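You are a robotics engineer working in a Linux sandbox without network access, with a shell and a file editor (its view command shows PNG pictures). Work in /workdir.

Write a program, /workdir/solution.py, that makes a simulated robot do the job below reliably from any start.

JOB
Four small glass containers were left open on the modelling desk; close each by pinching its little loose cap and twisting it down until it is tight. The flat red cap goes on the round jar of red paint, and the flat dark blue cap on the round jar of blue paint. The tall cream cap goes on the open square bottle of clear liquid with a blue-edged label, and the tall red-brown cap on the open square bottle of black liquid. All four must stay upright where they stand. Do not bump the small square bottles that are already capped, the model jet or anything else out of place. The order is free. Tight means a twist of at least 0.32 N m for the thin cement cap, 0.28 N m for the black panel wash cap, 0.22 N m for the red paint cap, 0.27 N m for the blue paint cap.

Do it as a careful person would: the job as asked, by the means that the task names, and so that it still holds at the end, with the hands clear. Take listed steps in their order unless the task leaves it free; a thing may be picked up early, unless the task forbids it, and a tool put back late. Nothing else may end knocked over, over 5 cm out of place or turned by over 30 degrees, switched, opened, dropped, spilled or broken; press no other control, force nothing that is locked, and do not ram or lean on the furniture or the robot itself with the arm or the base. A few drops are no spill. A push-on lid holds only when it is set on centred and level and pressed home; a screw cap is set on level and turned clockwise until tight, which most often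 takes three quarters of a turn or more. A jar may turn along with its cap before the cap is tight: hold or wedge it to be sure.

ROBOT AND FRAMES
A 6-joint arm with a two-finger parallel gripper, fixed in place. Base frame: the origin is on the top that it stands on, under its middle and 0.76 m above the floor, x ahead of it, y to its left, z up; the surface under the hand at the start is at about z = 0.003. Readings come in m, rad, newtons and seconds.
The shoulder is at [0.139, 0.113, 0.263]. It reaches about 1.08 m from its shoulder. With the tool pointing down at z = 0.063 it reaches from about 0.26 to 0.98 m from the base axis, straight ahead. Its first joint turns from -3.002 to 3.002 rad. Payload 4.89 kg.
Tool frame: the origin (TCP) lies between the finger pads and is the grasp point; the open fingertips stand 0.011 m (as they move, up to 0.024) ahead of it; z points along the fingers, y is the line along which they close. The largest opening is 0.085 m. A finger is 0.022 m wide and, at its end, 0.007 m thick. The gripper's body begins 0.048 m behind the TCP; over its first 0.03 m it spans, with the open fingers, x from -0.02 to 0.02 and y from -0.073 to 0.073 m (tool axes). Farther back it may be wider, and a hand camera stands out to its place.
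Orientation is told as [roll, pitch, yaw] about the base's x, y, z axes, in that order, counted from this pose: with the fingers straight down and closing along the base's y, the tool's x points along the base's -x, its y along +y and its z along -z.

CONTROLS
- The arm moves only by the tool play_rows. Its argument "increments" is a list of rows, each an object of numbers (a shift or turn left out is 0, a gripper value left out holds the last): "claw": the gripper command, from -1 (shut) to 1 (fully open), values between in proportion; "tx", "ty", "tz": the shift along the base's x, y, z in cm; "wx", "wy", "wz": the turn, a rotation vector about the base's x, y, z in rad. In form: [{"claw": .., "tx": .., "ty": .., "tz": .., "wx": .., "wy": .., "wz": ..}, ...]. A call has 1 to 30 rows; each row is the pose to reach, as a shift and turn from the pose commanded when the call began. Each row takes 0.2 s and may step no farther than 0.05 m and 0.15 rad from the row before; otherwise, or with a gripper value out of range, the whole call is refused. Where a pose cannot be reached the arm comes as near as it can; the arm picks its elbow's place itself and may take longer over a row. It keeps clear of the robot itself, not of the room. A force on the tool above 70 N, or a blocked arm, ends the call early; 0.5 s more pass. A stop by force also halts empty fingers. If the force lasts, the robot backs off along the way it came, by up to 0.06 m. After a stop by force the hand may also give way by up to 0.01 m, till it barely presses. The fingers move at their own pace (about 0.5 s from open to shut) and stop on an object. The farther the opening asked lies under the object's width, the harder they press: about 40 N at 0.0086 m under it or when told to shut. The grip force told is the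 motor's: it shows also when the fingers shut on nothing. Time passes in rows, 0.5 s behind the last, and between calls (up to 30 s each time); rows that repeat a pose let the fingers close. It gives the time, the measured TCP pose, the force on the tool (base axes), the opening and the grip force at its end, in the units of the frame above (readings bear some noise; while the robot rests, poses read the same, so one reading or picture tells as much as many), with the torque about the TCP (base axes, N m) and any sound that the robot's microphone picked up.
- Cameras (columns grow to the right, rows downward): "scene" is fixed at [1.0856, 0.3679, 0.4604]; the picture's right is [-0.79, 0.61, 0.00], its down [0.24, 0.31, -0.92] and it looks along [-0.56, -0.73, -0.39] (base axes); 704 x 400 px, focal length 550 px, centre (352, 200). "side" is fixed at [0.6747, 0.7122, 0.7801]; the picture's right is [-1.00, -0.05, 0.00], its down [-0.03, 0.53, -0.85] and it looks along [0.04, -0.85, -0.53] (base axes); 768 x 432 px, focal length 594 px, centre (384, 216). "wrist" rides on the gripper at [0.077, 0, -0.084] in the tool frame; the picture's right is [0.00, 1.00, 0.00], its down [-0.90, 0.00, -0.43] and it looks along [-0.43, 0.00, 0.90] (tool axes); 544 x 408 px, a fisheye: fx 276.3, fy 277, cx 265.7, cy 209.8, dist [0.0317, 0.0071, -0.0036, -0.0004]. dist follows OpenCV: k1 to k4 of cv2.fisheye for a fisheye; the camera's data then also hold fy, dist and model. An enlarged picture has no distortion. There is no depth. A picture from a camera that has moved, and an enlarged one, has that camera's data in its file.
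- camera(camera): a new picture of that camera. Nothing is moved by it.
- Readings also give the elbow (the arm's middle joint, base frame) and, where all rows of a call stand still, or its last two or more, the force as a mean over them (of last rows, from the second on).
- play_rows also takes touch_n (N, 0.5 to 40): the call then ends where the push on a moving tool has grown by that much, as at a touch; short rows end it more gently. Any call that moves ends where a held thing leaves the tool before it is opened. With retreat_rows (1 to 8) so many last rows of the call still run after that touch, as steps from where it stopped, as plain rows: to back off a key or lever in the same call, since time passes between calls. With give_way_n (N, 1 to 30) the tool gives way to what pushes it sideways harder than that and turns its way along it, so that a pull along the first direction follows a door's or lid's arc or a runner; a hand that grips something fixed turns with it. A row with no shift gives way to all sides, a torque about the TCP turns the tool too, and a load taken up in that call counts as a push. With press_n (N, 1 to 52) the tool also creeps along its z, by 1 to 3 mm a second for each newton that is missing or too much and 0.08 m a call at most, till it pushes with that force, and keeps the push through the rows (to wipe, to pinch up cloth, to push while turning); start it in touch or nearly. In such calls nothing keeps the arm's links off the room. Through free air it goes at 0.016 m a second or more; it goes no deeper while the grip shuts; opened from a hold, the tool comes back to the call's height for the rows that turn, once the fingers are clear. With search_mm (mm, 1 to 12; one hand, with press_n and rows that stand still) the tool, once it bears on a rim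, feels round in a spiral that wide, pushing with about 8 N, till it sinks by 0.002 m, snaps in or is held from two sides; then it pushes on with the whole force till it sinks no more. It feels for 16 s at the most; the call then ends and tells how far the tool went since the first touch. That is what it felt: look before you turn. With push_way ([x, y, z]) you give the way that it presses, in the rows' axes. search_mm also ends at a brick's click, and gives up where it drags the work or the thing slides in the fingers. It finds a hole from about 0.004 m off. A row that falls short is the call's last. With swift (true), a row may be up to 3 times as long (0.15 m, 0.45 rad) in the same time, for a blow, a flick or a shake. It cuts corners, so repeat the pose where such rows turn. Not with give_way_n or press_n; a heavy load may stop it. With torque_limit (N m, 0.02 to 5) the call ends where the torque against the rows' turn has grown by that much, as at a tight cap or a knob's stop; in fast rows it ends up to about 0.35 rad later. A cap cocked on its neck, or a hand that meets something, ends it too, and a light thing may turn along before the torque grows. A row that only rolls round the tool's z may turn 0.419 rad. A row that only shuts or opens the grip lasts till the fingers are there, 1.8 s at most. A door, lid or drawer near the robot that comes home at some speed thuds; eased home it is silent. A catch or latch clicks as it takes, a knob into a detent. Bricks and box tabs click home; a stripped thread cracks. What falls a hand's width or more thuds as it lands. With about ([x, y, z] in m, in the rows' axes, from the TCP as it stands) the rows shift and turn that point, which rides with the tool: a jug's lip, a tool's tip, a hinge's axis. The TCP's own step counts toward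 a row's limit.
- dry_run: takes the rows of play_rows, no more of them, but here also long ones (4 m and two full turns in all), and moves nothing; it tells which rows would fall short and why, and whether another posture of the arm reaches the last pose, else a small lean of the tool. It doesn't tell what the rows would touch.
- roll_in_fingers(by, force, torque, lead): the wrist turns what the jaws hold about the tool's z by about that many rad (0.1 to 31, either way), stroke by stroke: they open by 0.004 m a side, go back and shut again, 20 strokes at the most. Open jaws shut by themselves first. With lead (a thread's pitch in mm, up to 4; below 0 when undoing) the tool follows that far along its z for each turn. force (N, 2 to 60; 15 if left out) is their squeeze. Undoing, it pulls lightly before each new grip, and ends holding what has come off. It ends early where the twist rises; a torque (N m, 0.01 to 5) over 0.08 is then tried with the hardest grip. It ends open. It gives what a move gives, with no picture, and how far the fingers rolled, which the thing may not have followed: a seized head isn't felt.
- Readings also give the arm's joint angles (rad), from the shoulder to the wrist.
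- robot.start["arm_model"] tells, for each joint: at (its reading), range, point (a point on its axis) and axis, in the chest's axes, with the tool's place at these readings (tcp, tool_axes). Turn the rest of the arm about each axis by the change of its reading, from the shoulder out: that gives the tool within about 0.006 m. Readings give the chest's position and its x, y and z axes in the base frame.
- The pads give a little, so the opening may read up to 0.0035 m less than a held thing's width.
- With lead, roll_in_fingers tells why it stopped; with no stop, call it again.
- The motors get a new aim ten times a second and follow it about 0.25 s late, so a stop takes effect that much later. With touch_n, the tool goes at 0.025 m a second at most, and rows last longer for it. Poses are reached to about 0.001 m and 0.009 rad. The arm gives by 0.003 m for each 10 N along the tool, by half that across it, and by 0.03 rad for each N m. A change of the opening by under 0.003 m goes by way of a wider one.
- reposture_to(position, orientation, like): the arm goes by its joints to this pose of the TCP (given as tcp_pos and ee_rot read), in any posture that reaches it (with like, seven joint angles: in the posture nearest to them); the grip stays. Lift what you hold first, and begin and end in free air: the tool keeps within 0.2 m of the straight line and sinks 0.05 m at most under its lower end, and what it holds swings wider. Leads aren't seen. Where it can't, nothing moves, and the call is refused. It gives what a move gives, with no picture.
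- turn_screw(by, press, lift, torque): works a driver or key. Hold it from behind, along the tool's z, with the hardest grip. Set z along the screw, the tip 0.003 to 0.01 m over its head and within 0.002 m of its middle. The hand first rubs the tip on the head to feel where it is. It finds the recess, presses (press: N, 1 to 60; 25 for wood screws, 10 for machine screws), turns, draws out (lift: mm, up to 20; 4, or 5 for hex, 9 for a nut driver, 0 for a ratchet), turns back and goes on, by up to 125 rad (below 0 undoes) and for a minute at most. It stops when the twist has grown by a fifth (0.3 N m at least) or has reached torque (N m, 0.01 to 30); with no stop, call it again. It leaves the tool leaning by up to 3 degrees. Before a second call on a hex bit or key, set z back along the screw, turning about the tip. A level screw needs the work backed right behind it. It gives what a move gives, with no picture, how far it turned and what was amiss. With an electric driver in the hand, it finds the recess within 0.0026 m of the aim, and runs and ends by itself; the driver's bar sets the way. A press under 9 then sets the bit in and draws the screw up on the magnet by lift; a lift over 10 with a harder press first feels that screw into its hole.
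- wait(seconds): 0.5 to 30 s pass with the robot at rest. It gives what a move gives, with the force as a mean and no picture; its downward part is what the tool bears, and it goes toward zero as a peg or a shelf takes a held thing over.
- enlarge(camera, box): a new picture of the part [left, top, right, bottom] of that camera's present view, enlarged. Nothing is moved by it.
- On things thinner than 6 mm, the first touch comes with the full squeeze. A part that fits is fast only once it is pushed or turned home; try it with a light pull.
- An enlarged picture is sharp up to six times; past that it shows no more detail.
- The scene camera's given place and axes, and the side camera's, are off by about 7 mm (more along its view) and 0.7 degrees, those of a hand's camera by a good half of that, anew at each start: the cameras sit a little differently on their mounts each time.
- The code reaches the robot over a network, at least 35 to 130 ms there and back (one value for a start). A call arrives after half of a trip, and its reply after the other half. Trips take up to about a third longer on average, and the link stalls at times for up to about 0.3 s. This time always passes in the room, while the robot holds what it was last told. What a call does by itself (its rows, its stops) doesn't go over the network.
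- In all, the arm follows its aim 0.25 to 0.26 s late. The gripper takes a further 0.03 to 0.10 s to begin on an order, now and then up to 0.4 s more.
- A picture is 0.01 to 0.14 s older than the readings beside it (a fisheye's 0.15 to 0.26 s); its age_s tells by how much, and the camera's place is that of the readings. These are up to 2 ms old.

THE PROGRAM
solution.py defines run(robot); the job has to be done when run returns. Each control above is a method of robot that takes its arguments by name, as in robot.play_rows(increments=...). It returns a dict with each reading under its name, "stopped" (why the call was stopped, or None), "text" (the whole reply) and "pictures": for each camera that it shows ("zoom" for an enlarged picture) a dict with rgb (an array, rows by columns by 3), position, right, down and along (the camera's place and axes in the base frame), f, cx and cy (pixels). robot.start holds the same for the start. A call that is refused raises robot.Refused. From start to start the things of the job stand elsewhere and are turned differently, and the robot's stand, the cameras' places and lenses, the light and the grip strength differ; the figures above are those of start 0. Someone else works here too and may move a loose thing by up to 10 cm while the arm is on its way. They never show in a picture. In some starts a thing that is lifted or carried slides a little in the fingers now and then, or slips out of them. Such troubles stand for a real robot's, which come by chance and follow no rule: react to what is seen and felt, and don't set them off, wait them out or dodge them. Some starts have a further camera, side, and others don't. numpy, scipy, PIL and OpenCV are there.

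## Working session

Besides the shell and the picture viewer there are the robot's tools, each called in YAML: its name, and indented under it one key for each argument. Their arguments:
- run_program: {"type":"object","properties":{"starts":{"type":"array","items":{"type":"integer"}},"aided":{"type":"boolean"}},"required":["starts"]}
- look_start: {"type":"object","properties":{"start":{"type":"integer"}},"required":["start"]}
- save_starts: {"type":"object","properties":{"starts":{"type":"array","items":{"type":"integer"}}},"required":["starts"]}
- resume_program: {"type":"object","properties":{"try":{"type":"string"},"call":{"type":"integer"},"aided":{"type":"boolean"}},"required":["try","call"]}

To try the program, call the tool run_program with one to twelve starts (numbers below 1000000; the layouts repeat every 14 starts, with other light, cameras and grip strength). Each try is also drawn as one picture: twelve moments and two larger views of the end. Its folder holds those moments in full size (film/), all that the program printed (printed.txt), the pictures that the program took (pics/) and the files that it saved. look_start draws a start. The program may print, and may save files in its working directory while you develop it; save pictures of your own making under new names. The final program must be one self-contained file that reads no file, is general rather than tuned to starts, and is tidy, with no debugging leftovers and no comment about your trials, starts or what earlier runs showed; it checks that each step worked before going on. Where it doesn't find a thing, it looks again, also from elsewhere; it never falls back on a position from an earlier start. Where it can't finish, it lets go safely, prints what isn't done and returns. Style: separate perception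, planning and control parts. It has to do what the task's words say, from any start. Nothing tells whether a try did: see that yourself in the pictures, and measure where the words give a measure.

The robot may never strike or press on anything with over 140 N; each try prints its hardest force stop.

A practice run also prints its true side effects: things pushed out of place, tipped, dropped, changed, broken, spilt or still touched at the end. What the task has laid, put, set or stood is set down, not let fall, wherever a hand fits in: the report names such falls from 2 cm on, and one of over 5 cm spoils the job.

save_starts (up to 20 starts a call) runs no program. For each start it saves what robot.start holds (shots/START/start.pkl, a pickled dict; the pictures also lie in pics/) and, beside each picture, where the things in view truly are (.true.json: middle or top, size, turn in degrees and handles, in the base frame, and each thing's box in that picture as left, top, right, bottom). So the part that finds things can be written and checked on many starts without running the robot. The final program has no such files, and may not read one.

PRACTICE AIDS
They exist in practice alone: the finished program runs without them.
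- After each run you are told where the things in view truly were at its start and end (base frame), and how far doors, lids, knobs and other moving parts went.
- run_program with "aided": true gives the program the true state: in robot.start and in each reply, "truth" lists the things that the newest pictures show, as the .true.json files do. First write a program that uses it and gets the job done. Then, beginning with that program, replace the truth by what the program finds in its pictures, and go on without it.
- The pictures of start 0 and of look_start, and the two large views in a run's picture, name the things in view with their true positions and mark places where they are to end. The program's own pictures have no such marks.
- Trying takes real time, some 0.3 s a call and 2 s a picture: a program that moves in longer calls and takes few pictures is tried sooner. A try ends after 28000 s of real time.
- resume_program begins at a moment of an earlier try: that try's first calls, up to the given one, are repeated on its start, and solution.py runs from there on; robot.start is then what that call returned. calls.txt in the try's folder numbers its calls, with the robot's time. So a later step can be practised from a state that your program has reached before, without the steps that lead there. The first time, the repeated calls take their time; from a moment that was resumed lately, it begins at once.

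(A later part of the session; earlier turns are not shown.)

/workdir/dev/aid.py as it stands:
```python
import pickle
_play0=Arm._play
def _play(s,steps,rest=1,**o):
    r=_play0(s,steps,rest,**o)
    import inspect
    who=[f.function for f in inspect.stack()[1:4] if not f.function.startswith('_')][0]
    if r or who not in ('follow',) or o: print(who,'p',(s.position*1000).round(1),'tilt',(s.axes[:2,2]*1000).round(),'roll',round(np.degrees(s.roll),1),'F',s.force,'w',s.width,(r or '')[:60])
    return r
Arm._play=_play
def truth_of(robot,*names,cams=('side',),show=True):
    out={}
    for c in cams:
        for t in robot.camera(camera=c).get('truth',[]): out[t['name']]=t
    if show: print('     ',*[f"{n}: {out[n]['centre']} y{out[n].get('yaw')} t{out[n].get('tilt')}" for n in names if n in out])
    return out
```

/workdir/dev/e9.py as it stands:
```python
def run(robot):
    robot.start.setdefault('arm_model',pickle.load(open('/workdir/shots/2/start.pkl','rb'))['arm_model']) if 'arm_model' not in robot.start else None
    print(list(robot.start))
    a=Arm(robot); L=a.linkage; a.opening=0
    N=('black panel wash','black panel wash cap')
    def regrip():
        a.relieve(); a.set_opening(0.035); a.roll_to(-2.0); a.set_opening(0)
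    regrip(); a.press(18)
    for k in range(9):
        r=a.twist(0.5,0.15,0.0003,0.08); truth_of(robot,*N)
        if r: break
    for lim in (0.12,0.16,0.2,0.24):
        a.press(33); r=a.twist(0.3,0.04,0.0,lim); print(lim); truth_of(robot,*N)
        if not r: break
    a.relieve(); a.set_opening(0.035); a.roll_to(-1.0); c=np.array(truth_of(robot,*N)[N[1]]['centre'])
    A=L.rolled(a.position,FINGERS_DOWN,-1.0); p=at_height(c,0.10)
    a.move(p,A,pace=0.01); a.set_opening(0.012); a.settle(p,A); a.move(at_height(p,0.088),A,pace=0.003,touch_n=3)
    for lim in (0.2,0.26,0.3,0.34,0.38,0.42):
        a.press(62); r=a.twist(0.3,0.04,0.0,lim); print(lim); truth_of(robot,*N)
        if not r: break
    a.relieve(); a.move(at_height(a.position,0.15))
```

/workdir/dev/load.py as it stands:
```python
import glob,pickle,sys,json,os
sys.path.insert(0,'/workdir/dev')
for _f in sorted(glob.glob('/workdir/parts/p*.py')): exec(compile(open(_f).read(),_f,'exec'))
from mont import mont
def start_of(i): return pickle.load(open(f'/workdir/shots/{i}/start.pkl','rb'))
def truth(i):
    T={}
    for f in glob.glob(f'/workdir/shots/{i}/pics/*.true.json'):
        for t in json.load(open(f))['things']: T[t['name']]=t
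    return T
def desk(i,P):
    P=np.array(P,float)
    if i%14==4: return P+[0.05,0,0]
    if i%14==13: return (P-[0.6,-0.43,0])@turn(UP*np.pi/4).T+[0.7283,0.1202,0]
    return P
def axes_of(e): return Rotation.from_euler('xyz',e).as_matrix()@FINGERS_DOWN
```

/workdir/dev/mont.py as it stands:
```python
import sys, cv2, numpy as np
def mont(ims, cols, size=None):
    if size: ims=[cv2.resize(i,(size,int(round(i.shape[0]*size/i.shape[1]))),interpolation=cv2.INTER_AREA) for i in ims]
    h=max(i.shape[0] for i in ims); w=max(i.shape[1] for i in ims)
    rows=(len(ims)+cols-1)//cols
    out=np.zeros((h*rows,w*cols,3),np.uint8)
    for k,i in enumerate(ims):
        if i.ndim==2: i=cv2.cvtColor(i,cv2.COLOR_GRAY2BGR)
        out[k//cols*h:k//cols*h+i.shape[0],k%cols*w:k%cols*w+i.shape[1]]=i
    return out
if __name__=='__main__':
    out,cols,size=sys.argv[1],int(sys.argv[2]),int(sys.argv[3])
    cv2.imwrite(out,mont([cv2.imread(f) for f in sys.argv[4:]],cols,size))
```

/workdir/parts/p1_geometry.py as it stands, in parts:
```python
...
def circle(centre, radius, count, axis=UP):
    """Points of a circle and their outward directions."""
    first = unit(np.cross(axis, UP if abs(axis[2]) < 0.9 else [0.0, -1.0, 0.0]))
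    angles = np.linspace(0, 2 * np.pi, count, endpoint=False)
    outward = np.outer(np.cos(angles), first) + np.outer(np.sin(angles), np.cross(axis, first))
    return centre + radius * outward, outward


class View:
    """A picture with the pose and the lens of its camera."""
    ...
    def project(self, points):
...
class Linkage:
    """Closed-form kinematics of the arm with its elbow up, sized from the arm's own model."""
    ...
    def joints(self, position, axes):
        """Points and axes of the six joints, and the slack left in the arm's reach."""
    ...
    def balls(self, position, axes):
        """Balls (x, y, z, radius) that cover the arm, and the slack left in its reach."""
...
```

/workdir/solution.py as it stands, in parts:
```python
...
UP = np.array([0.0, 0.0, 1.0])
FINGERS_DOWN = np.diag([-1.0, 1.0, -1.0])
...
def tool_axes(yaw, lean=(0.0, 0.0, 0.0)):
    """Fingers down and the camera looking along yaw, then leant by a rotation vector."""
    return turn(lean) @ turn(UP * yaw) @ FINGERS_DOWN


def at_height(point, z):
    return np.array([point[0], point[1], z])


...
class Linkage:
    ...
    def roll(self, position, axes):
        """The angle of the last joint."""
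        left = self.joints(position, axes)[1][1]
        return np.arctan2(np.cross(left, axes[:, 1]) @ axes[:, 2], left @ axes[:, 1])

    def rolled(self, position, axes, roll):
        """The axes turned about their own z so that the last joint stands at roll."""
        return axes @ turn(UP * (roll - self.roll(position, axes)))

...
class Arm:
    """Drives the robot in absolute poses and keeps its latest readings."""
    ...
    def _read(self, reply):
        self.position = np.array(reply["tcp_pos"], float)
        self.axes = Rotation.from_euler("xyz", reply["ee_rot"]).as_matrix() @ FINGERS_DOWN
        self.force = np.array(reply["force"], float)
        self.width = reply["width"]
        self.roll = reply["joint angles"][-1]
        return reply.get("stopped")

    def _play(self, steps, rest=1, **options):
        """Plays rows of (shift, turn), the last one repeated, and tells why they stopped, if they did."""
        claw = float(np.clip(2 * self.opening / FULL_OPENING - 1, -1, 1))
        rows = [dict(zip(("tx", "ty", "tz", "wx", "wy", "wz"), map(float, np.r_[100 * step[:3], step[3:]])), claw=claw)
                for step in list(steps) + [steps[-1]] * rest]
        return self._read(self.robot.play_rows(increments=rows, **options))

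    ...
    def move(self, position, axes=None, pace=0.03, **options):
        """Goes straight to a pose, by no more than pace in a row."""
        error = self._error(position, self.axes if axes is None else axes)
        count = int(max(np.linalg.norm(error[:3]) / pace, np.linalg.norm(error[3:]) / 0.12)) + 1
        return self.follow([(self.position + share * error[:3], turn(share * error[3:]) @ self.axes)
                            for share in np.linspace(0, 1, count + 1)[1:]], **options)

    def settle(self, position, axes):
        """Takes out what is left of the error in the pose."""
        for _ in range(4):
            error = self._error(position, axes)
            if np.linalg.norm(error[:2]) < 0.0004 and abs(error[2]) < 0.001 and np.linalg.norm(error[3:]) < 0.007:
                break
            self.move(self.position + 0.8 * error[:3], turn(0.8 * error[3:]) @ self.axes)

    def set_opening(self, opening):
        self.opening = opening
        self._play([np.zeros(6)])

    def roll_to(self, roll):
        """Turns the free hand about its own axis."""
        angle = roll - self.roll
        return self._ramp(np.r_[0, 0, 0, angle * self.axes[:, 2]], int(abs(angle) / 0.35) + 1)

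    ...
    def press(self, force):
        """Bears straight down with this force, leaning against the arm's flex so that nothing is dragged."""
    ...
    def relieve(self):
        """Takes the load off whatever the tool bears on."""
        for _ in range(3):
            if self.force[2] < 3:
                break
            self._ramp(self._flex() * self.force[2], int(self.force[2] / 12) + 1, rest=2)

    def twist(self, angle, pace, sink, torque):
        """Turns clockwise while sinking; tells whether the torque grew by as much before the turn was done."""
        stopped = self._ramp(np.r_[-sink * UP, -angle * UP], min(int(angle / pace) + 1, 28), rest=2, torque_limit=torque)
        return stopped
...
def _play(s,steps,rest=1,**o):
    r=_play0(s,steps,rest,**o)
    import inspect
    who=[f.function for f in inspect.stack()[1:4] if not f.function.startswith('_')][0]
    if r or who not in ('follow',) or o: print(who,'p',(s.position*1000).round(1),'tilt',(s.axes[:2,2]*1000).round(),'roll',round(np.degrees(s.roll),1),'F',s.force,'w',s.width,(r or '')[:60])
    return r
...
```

```bash
cd /workdir && head -75 runs/010_start2/printed.txt | cut -c1-170 | sed 's/black panel wash//g'
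```

```text
['stopped', 'text', 'time', 'tcp_pos', 'ee_rot', 'force', 'mean force', 'ft_torque', 'width', 'finger_force', 'joint angles', 'elbow', "joints allow a turn about the tool
relieve p [ 735.1 -449.5   73.5] tilt [-7.  0.] roll 154.5 F [ 0.9 -0.2  2.4] w 0.0271 
set_opening p [ 735.1 -449.7   72.5] tilt [-7.  0.] roll 154.5 F [ 0.1 -0.4 -0.2] w 0.0348 
roll_to p [ 735.6 -449.4   72.9] tilt [-6. -3.] roll -114.4 F [-0.5 -0.9 -0.1] w 0.0348 
set_opening p [ 735.6 -449.2   72.9] tilt [-6. -3.] roll -114.4 F [0.5 0.  0.7] w 0.0263 
press p [ 735.8 -449.5   72.8] tilt [-9. -4.] roll -114.3 F [ 0.2  0.4 13.9] w 0.0263 
press p [ 735.7 -449.5   72.9] tilt [-6. -5.] roll -114.3 F [ 0.7  0.2 19.7] w 0.0263 
press p [ 735.7 -449.5   72.9] tilt [-6. -5.] roll -114.3 F [ 0.8 -1.6 16.9] w 0.0263 
twist p [ 735.9 -449.7   72.6] tilt [-6. -1.] roll -86.1 F [ 2.2 -1.2 16.7] w 0.0263 
      : [0.735, -0.45, 0.028] y-31.0 t0  cap: [0.735, -0.45, 0.058] y14.0 t0
twist p [ 736.  -449.8   72. ] tilt [-4.  5.] roll -57.3 F [ 1.  -4.1 16.7] w 0.0263 
      : [0.735, -0.45, 0.028] y-31.0 t0  cap: [0.735, -0.45, 0.058] y-15.0 t0
twist p [ 735.9 -450.1   71.7] tilt [-0.  7.] roll -28.5 F [-1.5 -1.1 17.4] w 0.0263 
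      : [0.735, -0.45, 0.028] y-31.0 t0  cap: [0.735, -0.45, 0.058] y-44.0 t0
twist p [ 735.4 -450.3   71.6] tilt [6. 7.] roll -0.3 F [-0.2 -1.1 18.1] w 0.0263 
      : [0.735, -0.45, 0.028] y-31.0 t0  cap: [0.735, -0.45, 0.057] y-72.0 t0
twist p [ 735.  -450.1   71.3] tilt [11. -2.] roll 28.6 F [ 0.1 -2.2 17.9] w 0.0263 
      : [0.735, -0.45, 0.028] y-31.0 t0  cap: [0.735, -0.45, 0.057] y-101.0 t1
twist p [ 735.  -450.3   71.2] tilt [12. -2.] roll 57.1 F [-0.8 -0.9 19.1] w 0.0263 
      : [0.735, -0.45, 0.028] y-31.0 t0  cap: [0.735, -0.45, 0.057] y-130.0 t0
twist p [ 734.9 -450.2   70.8] tilt [10. -5.] roll 85.9 F [-2.6  2.5 18.4] w 0.0263 
      : [0.735, -0.45, 0.028] y-31.0 t0  cap: [0.735, -0.45, 0.056] y-158.0 t0
twist p [ 734.7 -449.9   70.8] tilt [ 6. -4.] roll 92.9 F [-1.3  0.   1.3] w 0.0263 stopped in row 3: the torque grew by the amount asked; the c
      : [0.735, -0.449, 0.028] y-32.0 t0  cap: [0.735, -0.449, 0.056] y-165.0 t0
press p [ 734.7 -449.9   70.7] tilt [ 8. -5.] roll 92.9 F [-0.2  2.2 27.1] w 0.0263 
press p [ 734.6 -449.9   70.7] tilt [10. -6.] roll 92.9 F [ 0.4  1.7 32. ] w 0.0263 
twist p [ 735.  -450.1   70.7] tilt [ 6. -3.] roll 93.4 F [-1.7 -0.6  2.9] w 0.0263 stopped in row 2: the torque grew by the amount asked; the c
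0.12
      : [0.735, -0.45, 0.028] y-30.0 t0  cap: [0.735, -0.45, 0.056] y-166.0 t0
press p [ 735.  -450.1   70.7] tilt [ 6. -4.] roll 93.4 F [-0.9  1.3 28.9] w 0.0263 
press p [ 734.9 -449.9   70.4] tilt [ 6. -4.] roll 93.4 F [ 1.2  0.8 31.5] w 0.0263 
press p [ 734.9 -449.9   70.4] tilt [ 6. -4.] roll 93.4 F [-0.4  1.3 34.3] w 0.0263 
twist p [ 735.1 -450.2   70.4] tilt [ 4. -1.] roll 94.2 F [-0.1 -0.8  5. ] w 0.0263 stopped in row 2: the torque grew by the amount asked; the c
0.16
      : [0.736, -0.45, 0.028] y-28.0 t0  cap: [0.736, -0.45, 0.056] y-166.0 t0
press p [ 735.1 -450.2   70.4] tilt [ 5. -2.] roll 94.2 F [ 0.1  1.6 24.8] w 0.0263 
press p [ 735.3 -450.4   70.3] tilt [1. 1.] roll 94.2 F [-4.3  4.3 37.4] w 0.0263 
press p [ 735.2 -450.3   70.2] tilt [ 4. -2.] roll 94.2 F [ 0.3  0.9 30.6] w 0.0263 
press p [ 735.2 -450.3   70.2] tilt [ 4. -2.] roll 94.2 F [-0.3  1.5 32. ] w 0.0263 
twist p [ 735.3 -450.5   70.2] tilt [ 5. -2.] roll 94.9 F [-0.1  0.2  5.2] w 0.0263 stopped in row 2: the torque grew by the amount asked; the c
0.2
      : [0.736, -0.45, 0.028] y-29.0 t0  cap: [0.736, -0.45, 0.056] y-167.0 t0
press p [ 735.3 -450.5   70.1] tilt [ 6. -4.] roll 94.9 F [ 0.   1.3 28.2] w 0.0263 
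press p [ 735.2 -450.4   70.1] tilt [ 8. -5.] roll 94.9 F [-0.3 -1.6 31.4] w 0.0263 
press p [ 735.2 -450.4   70.1] tilt [ 7. -5.] roll 94.9 F [-0.6 -2.  32.4] w 0.0263 
twist p [ 735.5 -450.5   69.9] tilt [ 2. -5.] roll 96.1 F [ 1.1 -1.3  5.3] w 0.0263 stopped in row 3: the torque grew by the amount asked; the c
0.24
      : [0.736, -0.45, 0.028] y-28.0 t0  cap: [0.736, -0.45, 0.056] y-167.0 t0
relieve p [ 736.3 -450.9   71.9] tilt [ 0. -4.] roll 96.0 F [ 0.7 -0.1 -0.4] w 0.0263 
set_opening p [ 736.2 -451.    73. ] tilt [ 0. -4.] roll 96.0 F [1.2 0.4 0.2] w 0.0356 
roll_to p [ 735.6 -450.7   72.3] tilt [ 3. -1.] roll -57.5 F [0.5 0.  0.5] w 0.0356 
      : [0.737, -0.451, 0.028] y-28.0 t0  cap: [0.737, -0.451, 0.056] y-166.0 t0
set_opening p [ 737.  -451.4  100.6] tilt [-9. -2.] roll -56.7 F [-0.8  0.   0.1] w 0.0116 
follow p [ 737.4 -451.4   93.4] tilt [ 3. -1.] roll -57.4 F [ 0.2 -0.8  0.9] w 0.0116 stopped in row 4: the force on the tool changed by as much a
press p [ 737.7 -451.2   92.6] tilt [ 1. -4.] roll -57.3 F [-0.8  0.2 49.8] w 0.0127 
press p [ 737.6 -451.4   92.5] tilt [ 5. -3.] roll -57.3 F [ 0.9  1.4 58.1] w 0.0129 
press p [ 737.7 -451.2   92.4] tilt [-1. -4.] roll -57.3 F [-0.6  1.  63.7] w 0.0129 
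press p [ 737.7 -451.1   92.5] tilt [-1. -4.] roll -57.2 F [-0.2  0.6 62.6] w 0.0129 
twist p [ 737.7 -450.9   93.3] tilt [ -1. -15.] roll -56.4 F [-1.3  1.   7.4] w 0.0117 stopped in row 2: the torque grew by the amount asked; the c
0.2
      : [0.736, -0.45, 0.028] y-27.0 t0  cap: [0.736, -0.45, 0.056] y-168.0 t0
press p [ 737.8 -451.1   92.3] tilt [ 4. -8.] roll -56.6 F [-1.1  3.  52.1] w 0.0129 
press p [ 737.8 -450.6   92.2] tilt [  3. -14.] roll -56.5 F [-2.   0.7 59. ] w 0.0135 
press p [ 737.7 -450.7   92.2] tilt [  3. -12.] roll -56.6 F [-0.6  3.3 63.1] w 0.0133 
press p [ 737.8 -450.6   92.2] tilt [  3. -14.] roll -56.5 F [-1.8  1.6 61.9] w 0.0137 
twist p [ 737.7 -450.9   93.2] tilt [  7. -17.] roll -55.8 F [-1.4 -0.5  7.9] w 0.0116 stopped in row 2: the torque grew by the amount asked; the c
0.26
      : [0.736, -0.449, 0.028] y-26.0 t0  cap: [0.736, -0.449, 0.056] y-169.0 t0
press p [ 737.7 -450.4   92.7] tilt [  6. -17.] roll -55.8 F [-2.2  3.1 51.7] w 0.0128 
press p [ 737.7 -450.5   92.6] tilt [  7. -13.] roll -55.9 F [-2.7  3.9 59.6] w 0.013 
press p [ 737.7 -449.9   92.5] tilt [  8. -24.] roll -55.7 F [-2.3  0.5 63.4] w 0.0137 
twist p [ 737.9 -450.7   93.2] tilt [  9. -21.] roll -55.1 F [-1.1  0.6  9.1] w 0.0111 stopped in row 2: the torque grew by the amount asked; the c
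0.3
      : [0.735, -0.449, 0.028] y-26.0 t0  cap: [0.735, -0.449, 0.056] y-170.0 t0
press p [ 738.3 -450.1   92.4] tilt [  5. -25.] roll -55.0 F [-3.8  2.5 52.6] w 0.0129 
```

```bash
cd /workdir
cat > dev/e10.py <<'E'
def run(robot):
    a=Arm(robot); L=a.linkage
    def go(p,roll):
        p=np.array(p,float)
        a.move(at_height(a.position,0.2)); a.move(at_height(p,0.2)); a.roll_to(roll)
        A=L.rolled(p,FINGERS_DOWN,roll); a.move(p,A); a.settle(p,A); return A
    def roll_of(p,yaw): return L.roll(np.array(p,float),tool_axes(yaw))
    def job(N,cap,zg,yaw,w,pos,off,lo,hi,ztop,lims,F):
        a.set_opening(w+0.012); cap=np.array(cap); A=go(cap,roll_of(cap,np.radians(yaw)))
        a.move(at_height(cap,zg),A,pace=0.01,touch_n=5); a.settle(at_height(cap,zg),A); a.set_opening(0); truth_of(robot,*N)
        p=np.array(pos)+np.r_[off,0]; A=go(p,lo)
        a.move(p-0.025*UP,A,pace=0.003,touch_n=4); truth_of(robot,*N)
        rep=robot.play_rows(increments=[{}]*5,press_n=10,search_mm=4); a._read(rep); print(rep['text'].split('\n')[0:1],rep['text'].split('\n')[-2:],a.position,a.force); truth_of(robot,*N)
        for k in range(12):
            a.press(22); r=a.twist(hi-a.roll,0.15,0.0042*(hi-a.roll)/6.28,0.08); truth_of(robot,*N)
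            if r: break
            a.relieve(); a.set_opening(w+0.008); a.roll_to(lo); a.set_opening(0)
        a.relieve(); a.set_opening(w+0.008); a.roll_to((lo+hi)/2-0.3); c=np.array(truth_of(robot,*N)[N[0]]['centre'])
        A=L.rolled(a.position,FINGERS_DOWN,a.roll); p=at_height(c,ztop+0.008)
        a.move(p,A,pace=0.01); a.set_opening(w-0.016); a.settle(p,A); a.move(p-0.015*UP,A,pace=0.003,touch_n=3)
        for lim in lims:
            a.press(F); r=a.twist(0.25,0.03,0.0,lim); print(lim); truth_of(robot,*N)
            if not r: break
        a.relieve(); a.move(at_height(a.position,0.15))
    p=[0.89,-0.33,0.08]; r=roll_of(p,0.0); print(r)
    job(('blue paint jar','blue paint cap'),[0.85,-0.22,0.06],0.031,0,0.031,p,[0.002,0.0015],r-0.2,r+1.0,0.073,(0.27,0.29,0.31,0.33),65)
    p=[0.831,-0.459,0.095]; r=roll_of(p,np.pi/2); print(r)
    job(('thin cement','thin cement cap'),[0.711,-0.52,0.10],0.029,0,0.027,p,[-0.002,0.0015],r-0.5,r+0.6,0.093,(0.38,),60)
E
cat parts/p0* parts/p1* parts/p7* dev/aid.py dev/e10.py > solution.py
```

```text
(no output)
```

run_program:
  starts: [2]
  aided: true

```text
start 2: the program ran to its end; ended at 210 s after 136 calls; force stops 0; side effects: lamp shade was changed; picture: runs/011_start2/film.png
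truly, at the start (base frame, m): black panel wash middle [0.735, -0.45, 0.028], turned -29.0 degrees; thin cement middle [0.831, -0.459, 0.028], turned 71.0 degrees; red paint jar middle [0.782, -0.384, 0.024], turned 73.0 degrees; blue paint jar middle [0.89, -0.33, 0.024], turned 180.0 degrees; grey panel wash middle [0.6, -0.43, 0.028], turned -150.0 degrees; port wing middle [0.567, -0.087, 0.072], turned -138.0 degrees; cockpit canopy middle [0.64, -0.044, 0.012], turned 172.0 degrees; missile pylon middle [0.72, -0.105, 0.031], turned -136.0 degrees; red paint cap middle [0.8, -0.04, 0.012], turned 180.0 degrees; port wheel middle [0.613, -0.144, 0.035], turned -150.0 degrees; desk lamp shade middle [0.395, -0.19, 0.283], turned to 0.0 degrees (shut 0.0, open 45.0); model jet middle [0.686, -0.159, 0.075], turned -150.0 degrees; port tailplane middle [0.519, -0.177, 0.061], turned to 0.0 degrees (shut 0.0, open 16.0); work mat middle [0.679, -0.148, 0.004], turned 180.0 degrees; turntable plate middle [0.697, -0.162, 0.02], turned to -0.0 degrees (shut 0.0, open 360.0); paint turntable middle [0.697, -0.162, 0.009], turned -180.0 degrees
truly, at the end (base frame, m): black panel wash middle [0.735, -0.45, 0.028], turned -29.0 degrees; thin cement middle [0.831, -0.456, 0.028], turned 69.0 degrees; red paint jar middle [0.782, -0.384, 0.024], turned 73.0 degrees; blue paint jar middle [0.889, -0.328, 0.024], turned 164.0 degrees; grey panel wash middle [0.6, -0.43, 0.028], turned -150.0 degrees; lacquer thinner cap middle [0.85, -0.526, 0.103], turned -180.0 degrees; airbrush cleaner cap middle [0.902, -0.526, 0.103], turned -180.0 degrees; decal softener cap middle [0.78, -0.53, 0.053], turned -180.0 degrees; lacquer thinner middle [0.85, -0.526, 0.05], turned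 180.0 degrees; mixing cup middle [0.895, -0.423, 0.028], turned 180.0 degrees; airbrush cleaner middle [0.902, -0.526, 0.05], turned 180.0 degrees; levelling thinner cap middle [0.978, -0.432, 0.165], turned -138.0 degrees; decal softener middle [0.78, -0.53, 0.025], turned 180.0 degrees; levelling thinner middle [0.978, -0.432, 0.087], turned -138.0 degrees; blue paint cap middle [0.889, -0.328, 0.042], turned -165.0 degrees; airbrush stand middle [0.967, -0.35, 0.039], turned -180.0 degrees
truly, parts that move: desk lamp shade turns from 0 (shut) to 45 (open) degrees: 0 at the start, 0 to 0 on the way, 0 at the end; port tailplane turns from 0 (shut) to 16 (open) degrees: 0 at the start, 0 to 0 on the way, 0 at the end; turntable plate turns from 0 (shut) to 360 (open) degrees: -0 at the start, -0 to -0 on the way, -0 at the end
s blocked; the commanded pose is
follow p [ 723.5 -499.5   88.1] tilt [ 24. -17.] roll -47.8 F [ 0.7 -0.1 -0.4] w 0.0395 stopped in row 2: the arm was blocked; the commanded pose is
set_opening p [ 723.7 -499.4   88.3] tilt [ 24. -15.] roll -47.8 F [ 0.6  0.1 -0.6] w 0.0 
      thin cement: [0.831, -0.459, 0.028] y71.0 t0 thin cement cap: [0.711, -0.52, 0.013] y-180.0 t0
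roll_to p [ 828.2 -458.4  200.1] tilt [ 24. -11.] roll -158.2 F [-0.3  0.7  0.6] w 0.0 
follow p [ 829.7 -458.6   76.8] tilt [-1.  2.] roll -158.0 F [-0.5 -0.2  0.6] w 0.0 stopped in row 9: the force on the tool changed by as much a
      thin cement: [0.831, -0.459, 0.028] y71.0 t0 thin cement cap: [0.711, -0.52, 0.013] y-180.0 t0
['time: 179.5'] ['hardest press of base, trunk or arm so far: 81 N', 'stops so far: 11'] [ 0.8295 -0.457   0.0768] [-2.1 -1.5  7.9]
      thin cement: [0.831, -0.457, 0.028] y69.0 t0 thin cement cap: [0.711, -0.52, 0.013] y-180.0 t0
press p [ 829.7 -457.1   76.6] tilt [-4. -8.] roll -157.8 F [-3.1 -0.1 18.9] w 0.0 
press p [ 829.6 -457.1   76.6] tilt [-0. -8.] roll -157.9 F [-0.2  0.  21.5] w 0.0 
twist p [ 829.1 -457.1   76.8] tilt [-2. -7.] roll -157.3 F [-0.6  1.3  6. ] w 0.0 stopped in row 2: the torque grew by the amount asked; the c
      thin cement: [0.831, -0.457, 0.028] y70.0 t0 thin cement cap: [0.711, -0.52, 0.013] y-180.0 t0
relieve p [ 830.8 -456.9   78.8] tilt [-1. -9.] roll -157.1 F [ 1.3  0.1 -0.5] w 0.0 
set_opening p [ 830.8 -456.9   78.8] tilt [-1. -9.] roll -157.1 F [ 0.2 -0.2  0.8] w 0.0347 
roll_to p [ 830.9 -457.    79. ] tilt [-2. -8.] roll -143.7 F [ 0.  -0.1 -0.4] w 0.0347 
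      thin cement: [0.831, -0.457, 0.028] y70.0 t0 thin cement cap: [0.711, -0.52, 0.013] y-180.0 t0
set_opening p [ 830.5 -456.8  101.1] tilt [ 4. -1.] roll -143.9 F [0.  0.5 0.1] w 0.0107 
follow p [ 830.4 -457.7   87.8] tilt [-4.  4.] roll -143.9 F [-0.2  0.8  0.1] w 0.0107 
press p [ 830.2 -456.4   77. ] tilt [1. 5.] roll -143.9 F [-2.   3.9 35.7] w 0.0116 
press p [ 830.4 -456.3   76.8] tilt [-1.  3.] roll -143.6 F [-1.4  1.1 54.9] w 0.0119 
press p [ 830.3 -456.3   76.8] tilt [-2.  1.] roll -143.5 F [-1.1 -0.4 58.8] w 0.0124 
twist p [ 829.9 -456.3   76.7] tilt [8. 4.] roll -129.8 F [-0.4  0.6 58.6] w 0.0124 
0.38
      thin cement: [0.831, -0.457, 0.028] y69.0 t0 thin cement cap: [0.711, -0.52, 0.013] y-180.0 t0
relieve p [ 830.1 -455.5   77.4] tilt [-3. 10.] roll -129.1 F [-0.4 -0.1  0.6] w 0.0107 stopped in row 7: the held thing left the tool; the commande
```

```bash
cd /workdir && cut -c1-420 runs/011_start2/printed.txt | sed -e 's/blue paint //g' -e 's/thin cement//g' | grep -v -E "^(set_opening|relieve|roll_to)" | awk '{ if ($1=="press") {last=$0; next} if (last!="") {print last; last=""} print}'
```

```text
-0.5287488022090033
follow p [ 850.  -219.    29.5] tilt [0. 0.] roll -24.9 F [ 0.3  0.5 -0.1] w 0.0429 
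      jar: [0.89, -0.33, 0.024] y180.0 t0 cap: [0.85, -0.219, 0.012] y180.0 t0
follow p [ 891.7 -328.3   69.3] tilt [0. 0.] roll -41.6 F [-0.5 -0.2  0. ] w 0.0303 stopped in row 6: the force on the tool changed by as much a
      jar: [0.89, -0.33, 0.024] y180.0 t0 cap: [0.891, -0.328, 0.052] y-169.0 t0
['time: 39.2'] ['chest axes: [[1.0, 0.0, 0.0], [0.0, 1.0, 0.0], [0.0, 0.0, 1.0]]', 'stopped in row 5: it sank and bears again, or is held from two sides; the commanded pose is now the measured one'] [ 0.8883 -0.3277  0.0639] [-0.3  0.1  1.2]
      jar: [0.888, -0.328, 0.024] y-180.0 t0 cap: [0.888, -0.328, 0.046] y-168.0 t0
press p [ 888.4 -327.8   63.6] tilt [-2.  2.] roll -42.2 F [-0.9 -0.5 21.8] w 0.0303 
twist p [ 887.9 -328.3   62.8] tilt [10.  7.] roll 26.7 F [-1.8 -0.6 21.2] w 0.0303 
      jar: [0.888, -0.328, 0.024] y179.0 t0 cap: [0.888, -0.328, 0.045] y123.0 t1
press p [ 888.6 -328.    65.4] tilt [8. 9.] roll -41.5 F [ 0.   0.4 21.2] w 0.0301 
twist p [ 888.6 -328.4   64.5] tilt [20.  1.] roll 26.9 F [-1.3  0.4 22.1] w 0.0301 
      jar: [0.889, -0.328, 0.024] y177.0 t0 cap: [0.889, -0.328, 0.044] y54.0 t0
press p [ 889.6 -328.1   64.2] tilt [21.  2.] roll -41.9 F [-0.5  0.8 22.6] w 0.0301 
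twist p [ 889.4 -327.3   63.3] tilt [ 22. -14.] roll 27.3 F [-0.4  0.9 21.9] w 0.0301 
      jar: [0.89, -0.328, 0.024] y176.0 t0 cap: [0.89, -0.328, 0.044] y-15.0 t0
press p [ 889.1 -328.5   62.7] tilt [ 22. -13.] roll -41.7 F [ 0.3  0.6 22.8] w 0.0298 
twist p [ 889. -328.   62.] tilt [  7. -19.] roll 27.2 F [ 1.   2.2 25.5] w 0.0298 
      jar: [0.89, -0.329, 0.024] y175.0 t1 cap: [0.89, -0.329, 0.043] y-83.0 t1
press p [ 889.  -328.4   62.8] tilt [ 10. -15.] roll -41.8 F [ 0.8  1.  21.5] w 0.0308 
twist p [ 889.5 -328.1   62.4] tilt [ -3. -11.] roll 25.6 F [-0.2 -0.7  2.1] w 0.0308 stopped in row 11: the torque grew by the amount asked; the 
      jar: [0.89, -0.329, 0.024] y173.0 t0 cap: [0.89, -0.329, 0.042] y-151.0 t0
      jar: [0.89, -0.329, 0.024] y173.0 t0 cap: [0.89, -0.329, 0.042] y-151.0 t0
follow p [ 889.2 -329.1   73.1] tilt [3. 2.] roll -24.8 F [-1.2 -0.2  1.4] w 0.0146 stopped in row 5: the force on the tool changed by as much a
press p [ 889.6 -328.7   71.6] tilt [ 2. -9.] roll -24.6 F [-0.5  0.6 64.7] w 0.017 
twist p [ 889.4 -330.3   71.3] tilt [4. 6.] roll -10.6 F [-1.  -2.  63.9] w 0.017 
0.27
      jar: [0.89, -0.329, 0.024] y165.0 t0 cap: [0.89, -0.329, 0.042] y-165.0 t0
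-2.2574269323489498
follow p [ 721.7 -491.5  198.7] tilt [0. 9.] roll -27.3 F [-0.2  0.5  0.4] w 0.0395 stopped in row 10: the arm was blocked (forearm on something
follow p [ 715.7 -505.6  143.9] tilt [2. 9.] roll -48.3 F [-0.9  0.4  0.1] w 0.0395 stopped in row 4: the arm was blocked; the commanded pose is
follow p [ 718.4 -507.4  141.7] tilt [10.  0.] roll -48.2 F [-0.7 -0.7  0.5] w 0.0395 stopped in row 2: the arm was blocked (forearm on something 
follow p [ 719.8 -508.3  137.5] tilt [14. -3.] roll -48.5 F [ 0.8 -0.2  0.1] w 0.0395 stopped in row 2: the arm was blocked; the commanded pose is
follow p [ 720.4 -508.7  136.3] tilt [16. -5.] roll -48.4 F [0.2 0.3 1.2] w 0.0395 stopped in row 2: the arm was blocked (forearm on something 
follow p [ 721.4 -509.5  135.2] tilt [ 18. -10.] roll -48.3 F [ 0.1  0.8 -0.4] w 0.0395 stopped in row 2: the arm was blocked (forearm on something 
follow p [ 722.1 -509.8  116.9] tilt [ 17. -10.] roll -48.1 F [-0.6  0.4  0.4] w 0.0395 stopped in row 3: the arm was blocked; the commanded pose is
follow p [ 723.2 -510.6  111.8] tilt [ 21. -14.] roll -48.2 F [-1.4 -0.4 -0.5] w 0.0395 stopped in row 2: the arm was blocked (forearm on something 
follow p [ 722.9 -511.4  105.4] tilt [ 23. -15.] roll -48.4 F [-0.2 -0.3 -0.2] w 0.0395 stopped in row 2: the arm was blocked; the commanded pose is
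follow p [ 722.1 -511.9   94.3] tilt [ 23. -16.] roll -48.5 F [0.8 0.6 0.2] w 0.0395 stopped in row 3: the arm was blocked; the commanded pose is
follow p [ 723.5 -499.5   88.1] tilt [ 24. -17.] roll -47.8 F [ 0.7 -0.1 -0.4] w 0.0395 stopped in row 2: the arm was blocked; the commanded pose is
      : [0.831, -0.459, 0.028] y71.0 t0  cap: [0.711, -0.52, 0.013] y-180.0 t0
follow p [ 829.7 -458.6   76.8] tilt [-1.  2.] roll -158.0 F [-0.5 -0.2  0.6] w 0.0 stopped in row 9: the force on the tool changed by as much a
      : [0.831, -0.459, 0.028] y71.0 t0  cap: [0.711, -0.52, 0.013] y-180.0 t0
['time: 179.5'] ['hardest press of base, trunk or arm so far: 81 N', 'stops so far: 11'] [ 0.8295 -0.457   0.0768] [-2.1 -1.5  7.9]
      : [0.831, -0.457, 0.028] y69.0 t0  cap: [0.711, -0.52, 0.013] y-180.0 t0
press p [ 829.6 -457.1   76.6] tilt [-0. -8.] roll -157.9 F [-0.2  0.  21.5] w 0.0 
twist p [ 829.1 -457.1   76.8] tilt [-2. -7.] roll -157.3 F [-0.6  1.3  6. ] w 0.0 stopped in row 2: the torque grew by the amount asked; the c
      : [0.831, -0.457, 0.028] y70.0 t0  cap: [0.711, -0.52, 0.013] y-180.0 t0
      : [0.831, -0.457, 0.028] y70.0 t0  cap: [0.711, -0.52, 0.013] y-180.0 t0
follow p [ 830.4 -457.7   87.8] tilt [-4.  4.] roll -143.9 F [-0.2  0.8  0.1] w 0.0107 
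press p [ 830.3 -456.3   76.8] tilt [-2.  1.] roll -143.5 F [-1.1 -0.4 58.8] w 0.0124 
twist p [ 829.9 -456.3   76.7] tilt [8. 4.] roll -129.8 F [-0.4  0.6 58.6] w 0.0124 
0.38
      : [0.831, -0.457, 0.028] y69.0 t0  cap: [0.711, -0.52, 0.013] y-180.0 t0
```

```bash
cd /workdir && ls runs/011_start2/film | head -20; grep -n "blocked" runs/011_start2/calls.txt | head -3; ls runs/011_start2/pics | tail -22 | grep png | tr '\n' ' '; python dev/t1.py | grep -E "cream"
```

```text
00_0s.png
01_18s.png
02_29s.png
03_52s.png
04_64s.png
05_82s.png
06_94s.png
07_112s.png
08_126s.png
09_150s.png
10_180s.png
11_210s.png
064_side.png 077_side.png 087_side.png 091_side.png 106_side.png 128_side.png 136_side.png 139_side.png 143_side.png 147_side.png 161_side.png cream 0.026 10 0.316 0.094 -0.586
cream 0.046 10 0.295 0.09 -0.586
cream 0.07 10 0.282 0.073 -0.586
```

View /workdir/runs/011_start2/film.png

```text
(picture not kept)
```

```bash
cd /workdir && python - <<'E'
exec(open('/workdir/dev/load.py').read())
s=start_of(2); L=Linkage(s)
im=cv2.imread('runs/011_start2/pics/128_side.png'); pic=json.load(open('runs/011_start2/pics/128_side.json')); pic['rgb']=im
V=View(pic); p=np.array([0.7237,-0.4994,0.0883]); A=tool_axes(0,[-0.015,-0.024,0])
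b,_=L.balls(p,A); big=cv2.resize(im,None,fx=2,fy=2,interpolation=cv2.INTER_CUBIC)
for x in b:
    u=V.project(x[:3])*2+0.5; r=x[3]/((x[:3]-V.position)@V.axes[:,2])*V.focal[0]*2
    cv2.circle(big,tuple(u.astype(int)),int(r),(0,0,255),1)
print(L.joints(p,A)[0],L.offsets)
f=cv2.imread('runs/011_start2/film/09_150s.png'); f2=cv2.imread('runs/011_start2/film/10_180s.png')
cv2.imwrite('tmp/a.png',np.vstack([big,cv2.resize(np.hstack([f,f2]),(big.shape[1],f.shape[0]*big.shape[1]//(2*f.shape[1])))]))
E
grep "blocked" runs/011_start2/printed.txt | head -1; sed -n 100,135p runs/011_start2/calls.txt | cut -c1-200 | head -30
```

```text
[[ 6.00000000e-02 -2.00000000e-04  2.63100000e-01]
 [ 1.59816440e-01  9.50267911e-02  2.63100000e-01]
 [ 3.11799743e-01 -2.53951809e-01  4.93103897e-01]
 [ 5.57055665e-01 -5.11028338e-01  3.27560908e-01]
 [ 6.48876830e-01 -4.23429191e-01  3.27560908e-01]
 [ 7.17890375e-01 -4.95768985e-01  3.30303062e-01]] [np.float64(0.13795457), np.float64(0.007029729999999999), np.float64(0.13393417)]
follow p [ 721.7 -491.5  198.7] tilt [0. 9.] roll -27.3 F [-0.2  0.5  0.4] w 0.0395 stopped in row 10: the arm was blocked (forearm on something
100 146.5 s play_rows
101 147.5 s play_rows
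102 148.5 s play_rows
103 150.3 s play_rows
104 151.6 s play_rows
105 151.7 s camera
106 153.3 s play_rows
107 155.1 s play_rows
108 157.1 s play_rows
109 158.8 s play_rows
110 159.8 s play_rows
111 162.2 s play_rows
112 162.3 s camera
113 179.5 s play_rows
114 179.6 s camera
115 181.3 s play_rows
116 182.7 s play_rows
117 183.6 s play_rows
118 183.7 s camera
119 185.0 s play_rows
120 186.2 s play_rows
121 187.2 s play_rows
122 187.4 s camera
123 188.8 s play_rows
124 190.0 s play_rows
125 191.1 s play_rows
126 192.2 s play_rows
127 193.2 s play_rows
128 194.2 s play_rows
129 196.1 s play_rows
```

View /workdir/tmp/a.png

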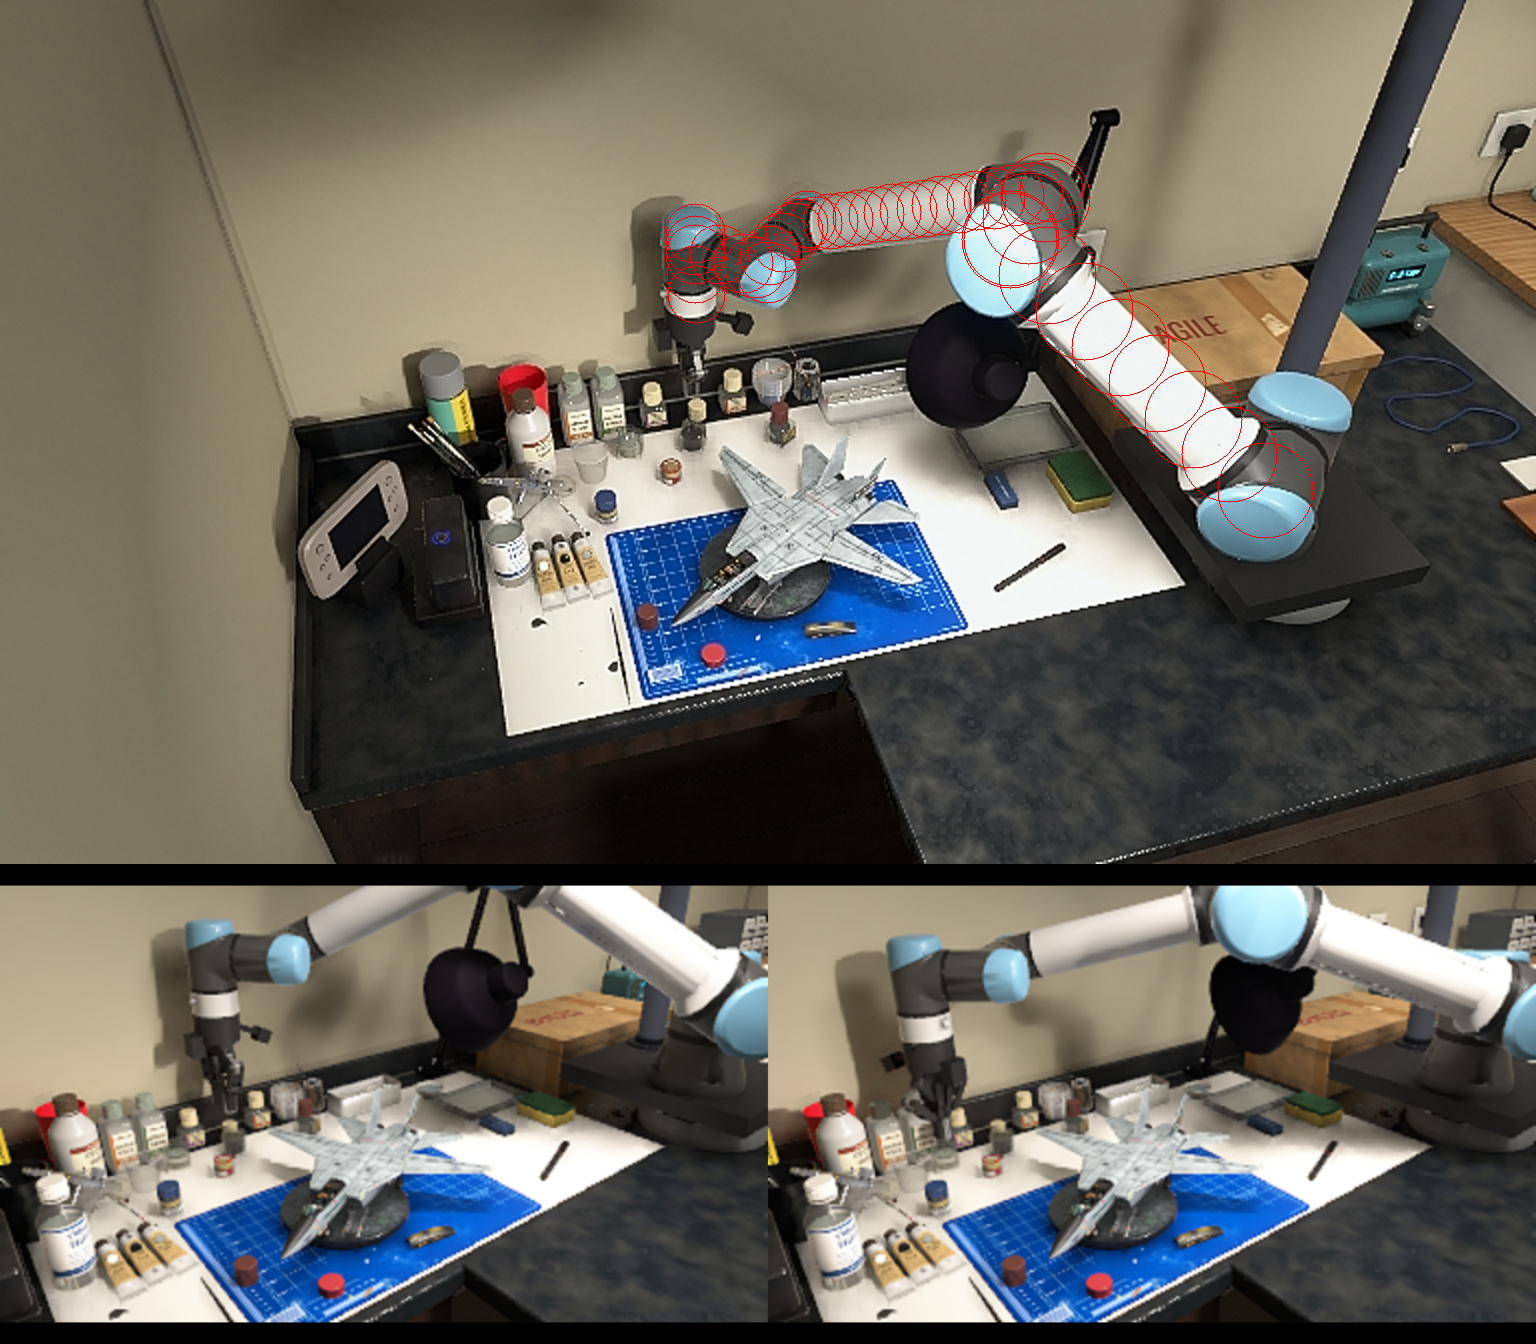

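```bash
cd /workdir && cat > dev/e11.py <<'E'
def run(robot):
    a=Arm(robot); L=a.linkage
    raw=robot.play_rows; last={}
    class R:
        def __getattr__(s,k): return getattr(robot,k)
        def play_rows(s,**k):
            r=raw(**k); last['r']=r
            t=[l for l in r['text'].split('\n') if 'hardest' in l]
            if t and t!=last.get('t'): print('   !!',t,a.position,r['tcp_pos'],r['stopped'],r['joint angles']); last['t']=t
            return r
    a.robot=R()
    def shade():
        for t in robot.camera(camera='side')['truth']:
            if 'lamp' in t['name']: print('   shade',t['now'],t['centre'],t['handles'])
    a.set_opening(0.0)
    # elbow over the shade at far reach
    for p in ([0.89,-0.33,0.075],[0.831,-0.459,0.08]):
        a.move(at_height(p,0.2),tool_axes(np.pi/2)); a.move(np.array(p),pace=0.01); print('low',a.position); shade(); a.move(at_height(p,0.2))
    for y in np.arange(-0.30,-0.47,-0.04):
        p=np.array([0.86,y,0.2]); a.move(p); 
    # wall by fingertips
    for x,z in ((0.71,0.22),(0.62,0.30)):
        A=tool_axes(np.pi/2,[-0.7,0,0]); a.move(np.array([x,-0.42,z]),A); a.move(np.array([x,-0.53,z]),A)
        a.move(np.array([x,-0.62,z]),A,pace=0.004,touch_n=3); print('wall tip',a.position+a.axes@[-0.011,0,0.0245],a.position+a.axes@[0.011,0,0.0245])
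        a.move(np.array([x,-0.45,z]),A)
    a.move(np.array([0.711,-0.45,0.2]),tool_axes(0)); a.move(np.array([0.711,-0.48,0.2]))
    for k in range(16):
        r=a._play([np.r_[0,-0.003,0,0,0,0]],rest=2); print(a.position,L.joints(a.position,a.axes)[0][3].round(4),r)
        if r: break
    a.move(np.array([0.711,-0.42,0.2])); shade()
    # shade from above
    a.move(np.array([0.65,-0.2,0.42]),tool_axes(0))
    for x,y in ((0.395,-0.27),(0.395,-0.25),(0.395,-0.23),(0.395,-0.21),(0.395,-0.19),(0.395,-0.17),(0.395,-0.15),(0.395,-0.13),(0.43,-0.23),(0.46,-0.23),(0.36,-0.23),(0.43,-0.19),(0.46,-0.19)):
        a.move(np.array([x,y,0.42])); a.move(np.array([x,y,0.395])); r=a.move(np.array([x,y,0.31]),pace=0.005,touch_n=1.8)
        print('top',(a.position+[0,0,-0.0245]).round(4),bool(r)); a.move(np.array([x,y,0.42]))
    shade()
E
cat parts/p0* parts/p1* parts/p7* dev/e11.py > solution.py
```

```text
(no output)
```

run_program:
  starts: [2]
  aided: true

```text
start 2: the program ran to its end; ended at 166 s after 91 calls; force stops 0; side effects: lamp shade was changed; picture: runs/012_start2/film.png
truly, at the start (base frame, m): black panel wash middle [0.735, -0.45, 0.028], turned -29.0 degrees; thin cement middle [0.831, -0.459, 0.028], turned 71.0 degrees; red paint jar middle [0.782, -0.384, 0.024], turned 73.0 degrees; blue paint jar middle [0.89, -0.33, 0.024], turned 180.0 degrees; grey panel wash middle [0.6, -0.43, 0.028], turned -150.0 degrees; port wing middle [0.567, -0.087, 0.072], turned -138.0 degrees; cockpit canopy middle [0.64, -0.044, 0.012], turned 172.0 degrees; missile pylon middle [0.72, -0.105, 0.031], turned -136.0 degrees; red paint cap middle [0.8, -0.04, 0.012], turned 180.0 degrees; port wheel middle [0.613, -0.144, 0.035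], turned -150.0 degrees; desk lamp shade middle [0.395, -0.19, 0.283], turned to 0.0 degrees (shut 0.0, open 45.0); model jet middle [0.686, -0.159, 0.075], turned -150.0 degrees; port tailplane middle [0.519, -0.177, 0.061], turned to 0.0 degrees (shut 0.0, open 16.0); work mat middle [0.679, -0.148, 0.004], turned 180.0 degrees; turntable plate middle [0.697, -0.162, 0.02], turned to -0.0 degrees (shut 0.0, open 360.0); paint turntable middle [0.697, -0.162, 0.009], turned -180.0 degrees
truly, at the end (base frame, m): black panel wash middle [0.735, -0.45, 0.028], turned -29.0 degrees; thin cement middle [0.831, -0.459, 0.028], turned 71.0 degrees; red paint jar middle [0.782, -0.384, 0.024], turned 73.0 degrees; blue paint jar middle [0.89, -0.33, 0.024], turned 180.0 degrees; grey panel wash middle [0.6, -0.43, 0.028], turned -150.0 degrees; desk lamp shade middle [0.354, -0.154, 0.272], turned to 29.8 degrees (shut 0.0, open 45.0); desk lamp arm middle [0.191, -0.402, 0.309], turned to 6.7 degrees (shut 0.0, open 75.0); port tailplane middle [0.519, -0.177, 0.061], turned to 0.0 degrees (shut 0.0, open 16.0); port wing middle [0.567, -0.087, 0.072], turned -138.0 degrees; starboard tailplane middle [0.589, -0.296, 0.061], turned to 0.0 degrees (shut 0.0, open 16.0); model jet middle [0.686, -0.159, 0.075], turned -150.0 degrees; port wheel middle [0.613, -0.144, 0.035], turned -150.0 degrees; starboard wing middle [0.69, -0.298, 0.072], turned 18.0 degrees; sanding block middle [0.315, -0.225, 0.011], turned -90.0 degrees; masking marker middle [0.343, -0.073, 0.009], turned -180.0 degrees
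truly, parts that move: desk lamp shade turns from 0 (shut) to 45 (open) degrees: 0 at the start, 0 to 29.8 on the way, 29.8 at the end; port tailplane turns from 0 (shut) to 16 (open) degrees: 0 at the start, 0 to 0 on the way, 0 at the end; turntable plate turns from 0 (shut) to 360 (open) degrees: -0 at the start, -0 to -0 on the way, -0 at the end; starboard tailplane turns from 0 (shut) to 16 (open) degrees: 0 at the start, 0 to 0 on the way, 0 at the end; desk lamp arm turns from 0 (shut) to 75 (open) degrees: 5 at the start, 5 to 6.7 on the way, 6.7 at the end
low [ 0.8897 -0.3309  0.0743]
low [ 0.8299 -0.4585  0.0796]
   !! ['hardest press of base, trunk or arm so far: 55 N'] [ 0.8599 -0.4209  0.2016] [0.8608, -0.423, 0.2113] stopped in row 2: the arm was blocked (upper arm on something outside); the commanded pose is now the measured one [-0.635, 1.279, 0.0, 0.122, 1.41, 1.567, -2.203]
wall tip [ 0.71131624 -0.56947005  0.19497497] [ 0.71135332 -0.58629654  0.20914776]
wall tip [ 0.61964791 -0.56947044  0.27427512] [ 0.61953355 -0.58629658  0.28844791]
[ 0.7114 -0.4833  0.1999] [ 0.5511 -0.4996  0.4422] None
[ 0.7114 -0.4873  0.2   ] [ 0.551  -0.503   0.4423] None
[ 0.7119 -0.4896  0.2002] [ 0.5515 -0.5051  0.4425] None
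[ 0.7118 -0.4925  0.1995] [ 0.5514 -0.5076  0.4418] None
[ 0.7116 -0.4956  0.1996] [ 0.5511 -0.5102  0.4419] None
[ 0.7121 -0.4985  0.1995] [ 0.5516 -0.5128  0.4418] None
[ 0.712  -0.5015  0.1998] [ 0.5515 -0.5154  0.4421] None
[ 0.7119 -0.5044  0.1996] [ 0.5513 -0.5179  0.4419] None
[ 0.7124 -0.5074  0.1999] [ 0.5518 -0.5205  0.4422] None
   !! ['hardest press of base, trunk or arm so far: 81 N'] [ 0.7124 -0.5074  0.1999] [0.7132, -0.5071, 0.1999] stopped in row 3: the arm was blocked (forearm on something outside); the commanded pose is now the measured one [-0.824, 0.902, 0.0, 0.885, 1.785, 1.571, -0.827]
[ 0.7132 -0.5071  0.1999] [ 0.5526 -0.5206  0.4423] stopped in row 3: the arm was blocked (forearm on something outside); the commanded pose is now the measured one
top [ 0.3938 -0.2712  0.3   ] True
top [ 0.3957 -0.249   0.3103] True
top [ 0.3944 -0.2302  0.3134] True
top [ 0.396  -0.2094  0.315 ] True
top [ 0.395  -0.1898  0.3099] True
top [ 0.3933 -0.1708  0.3073] True
top [ 0.3966 -0.149   0.3003] True
top [ 0.3938 -0.1308  0.2881] True
top [ 0.431  -0.2301  0.2855] False
top [ 0.4604 -0.2293  0.2859] False
top [ 0.3608 -0.2311  0.3033] True
top [ 0.4285 -0.189   0.2888] True
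top [ 0.4595 -0.1912  0.2865] False
   shade 29.8 [0.354, -0.154, 0.272] [[0.35, -0.128, 0.306]]
   shade 6.7 [0.191, -0.402, 0.309] [[0.229, -0.276, 0.406]]
```

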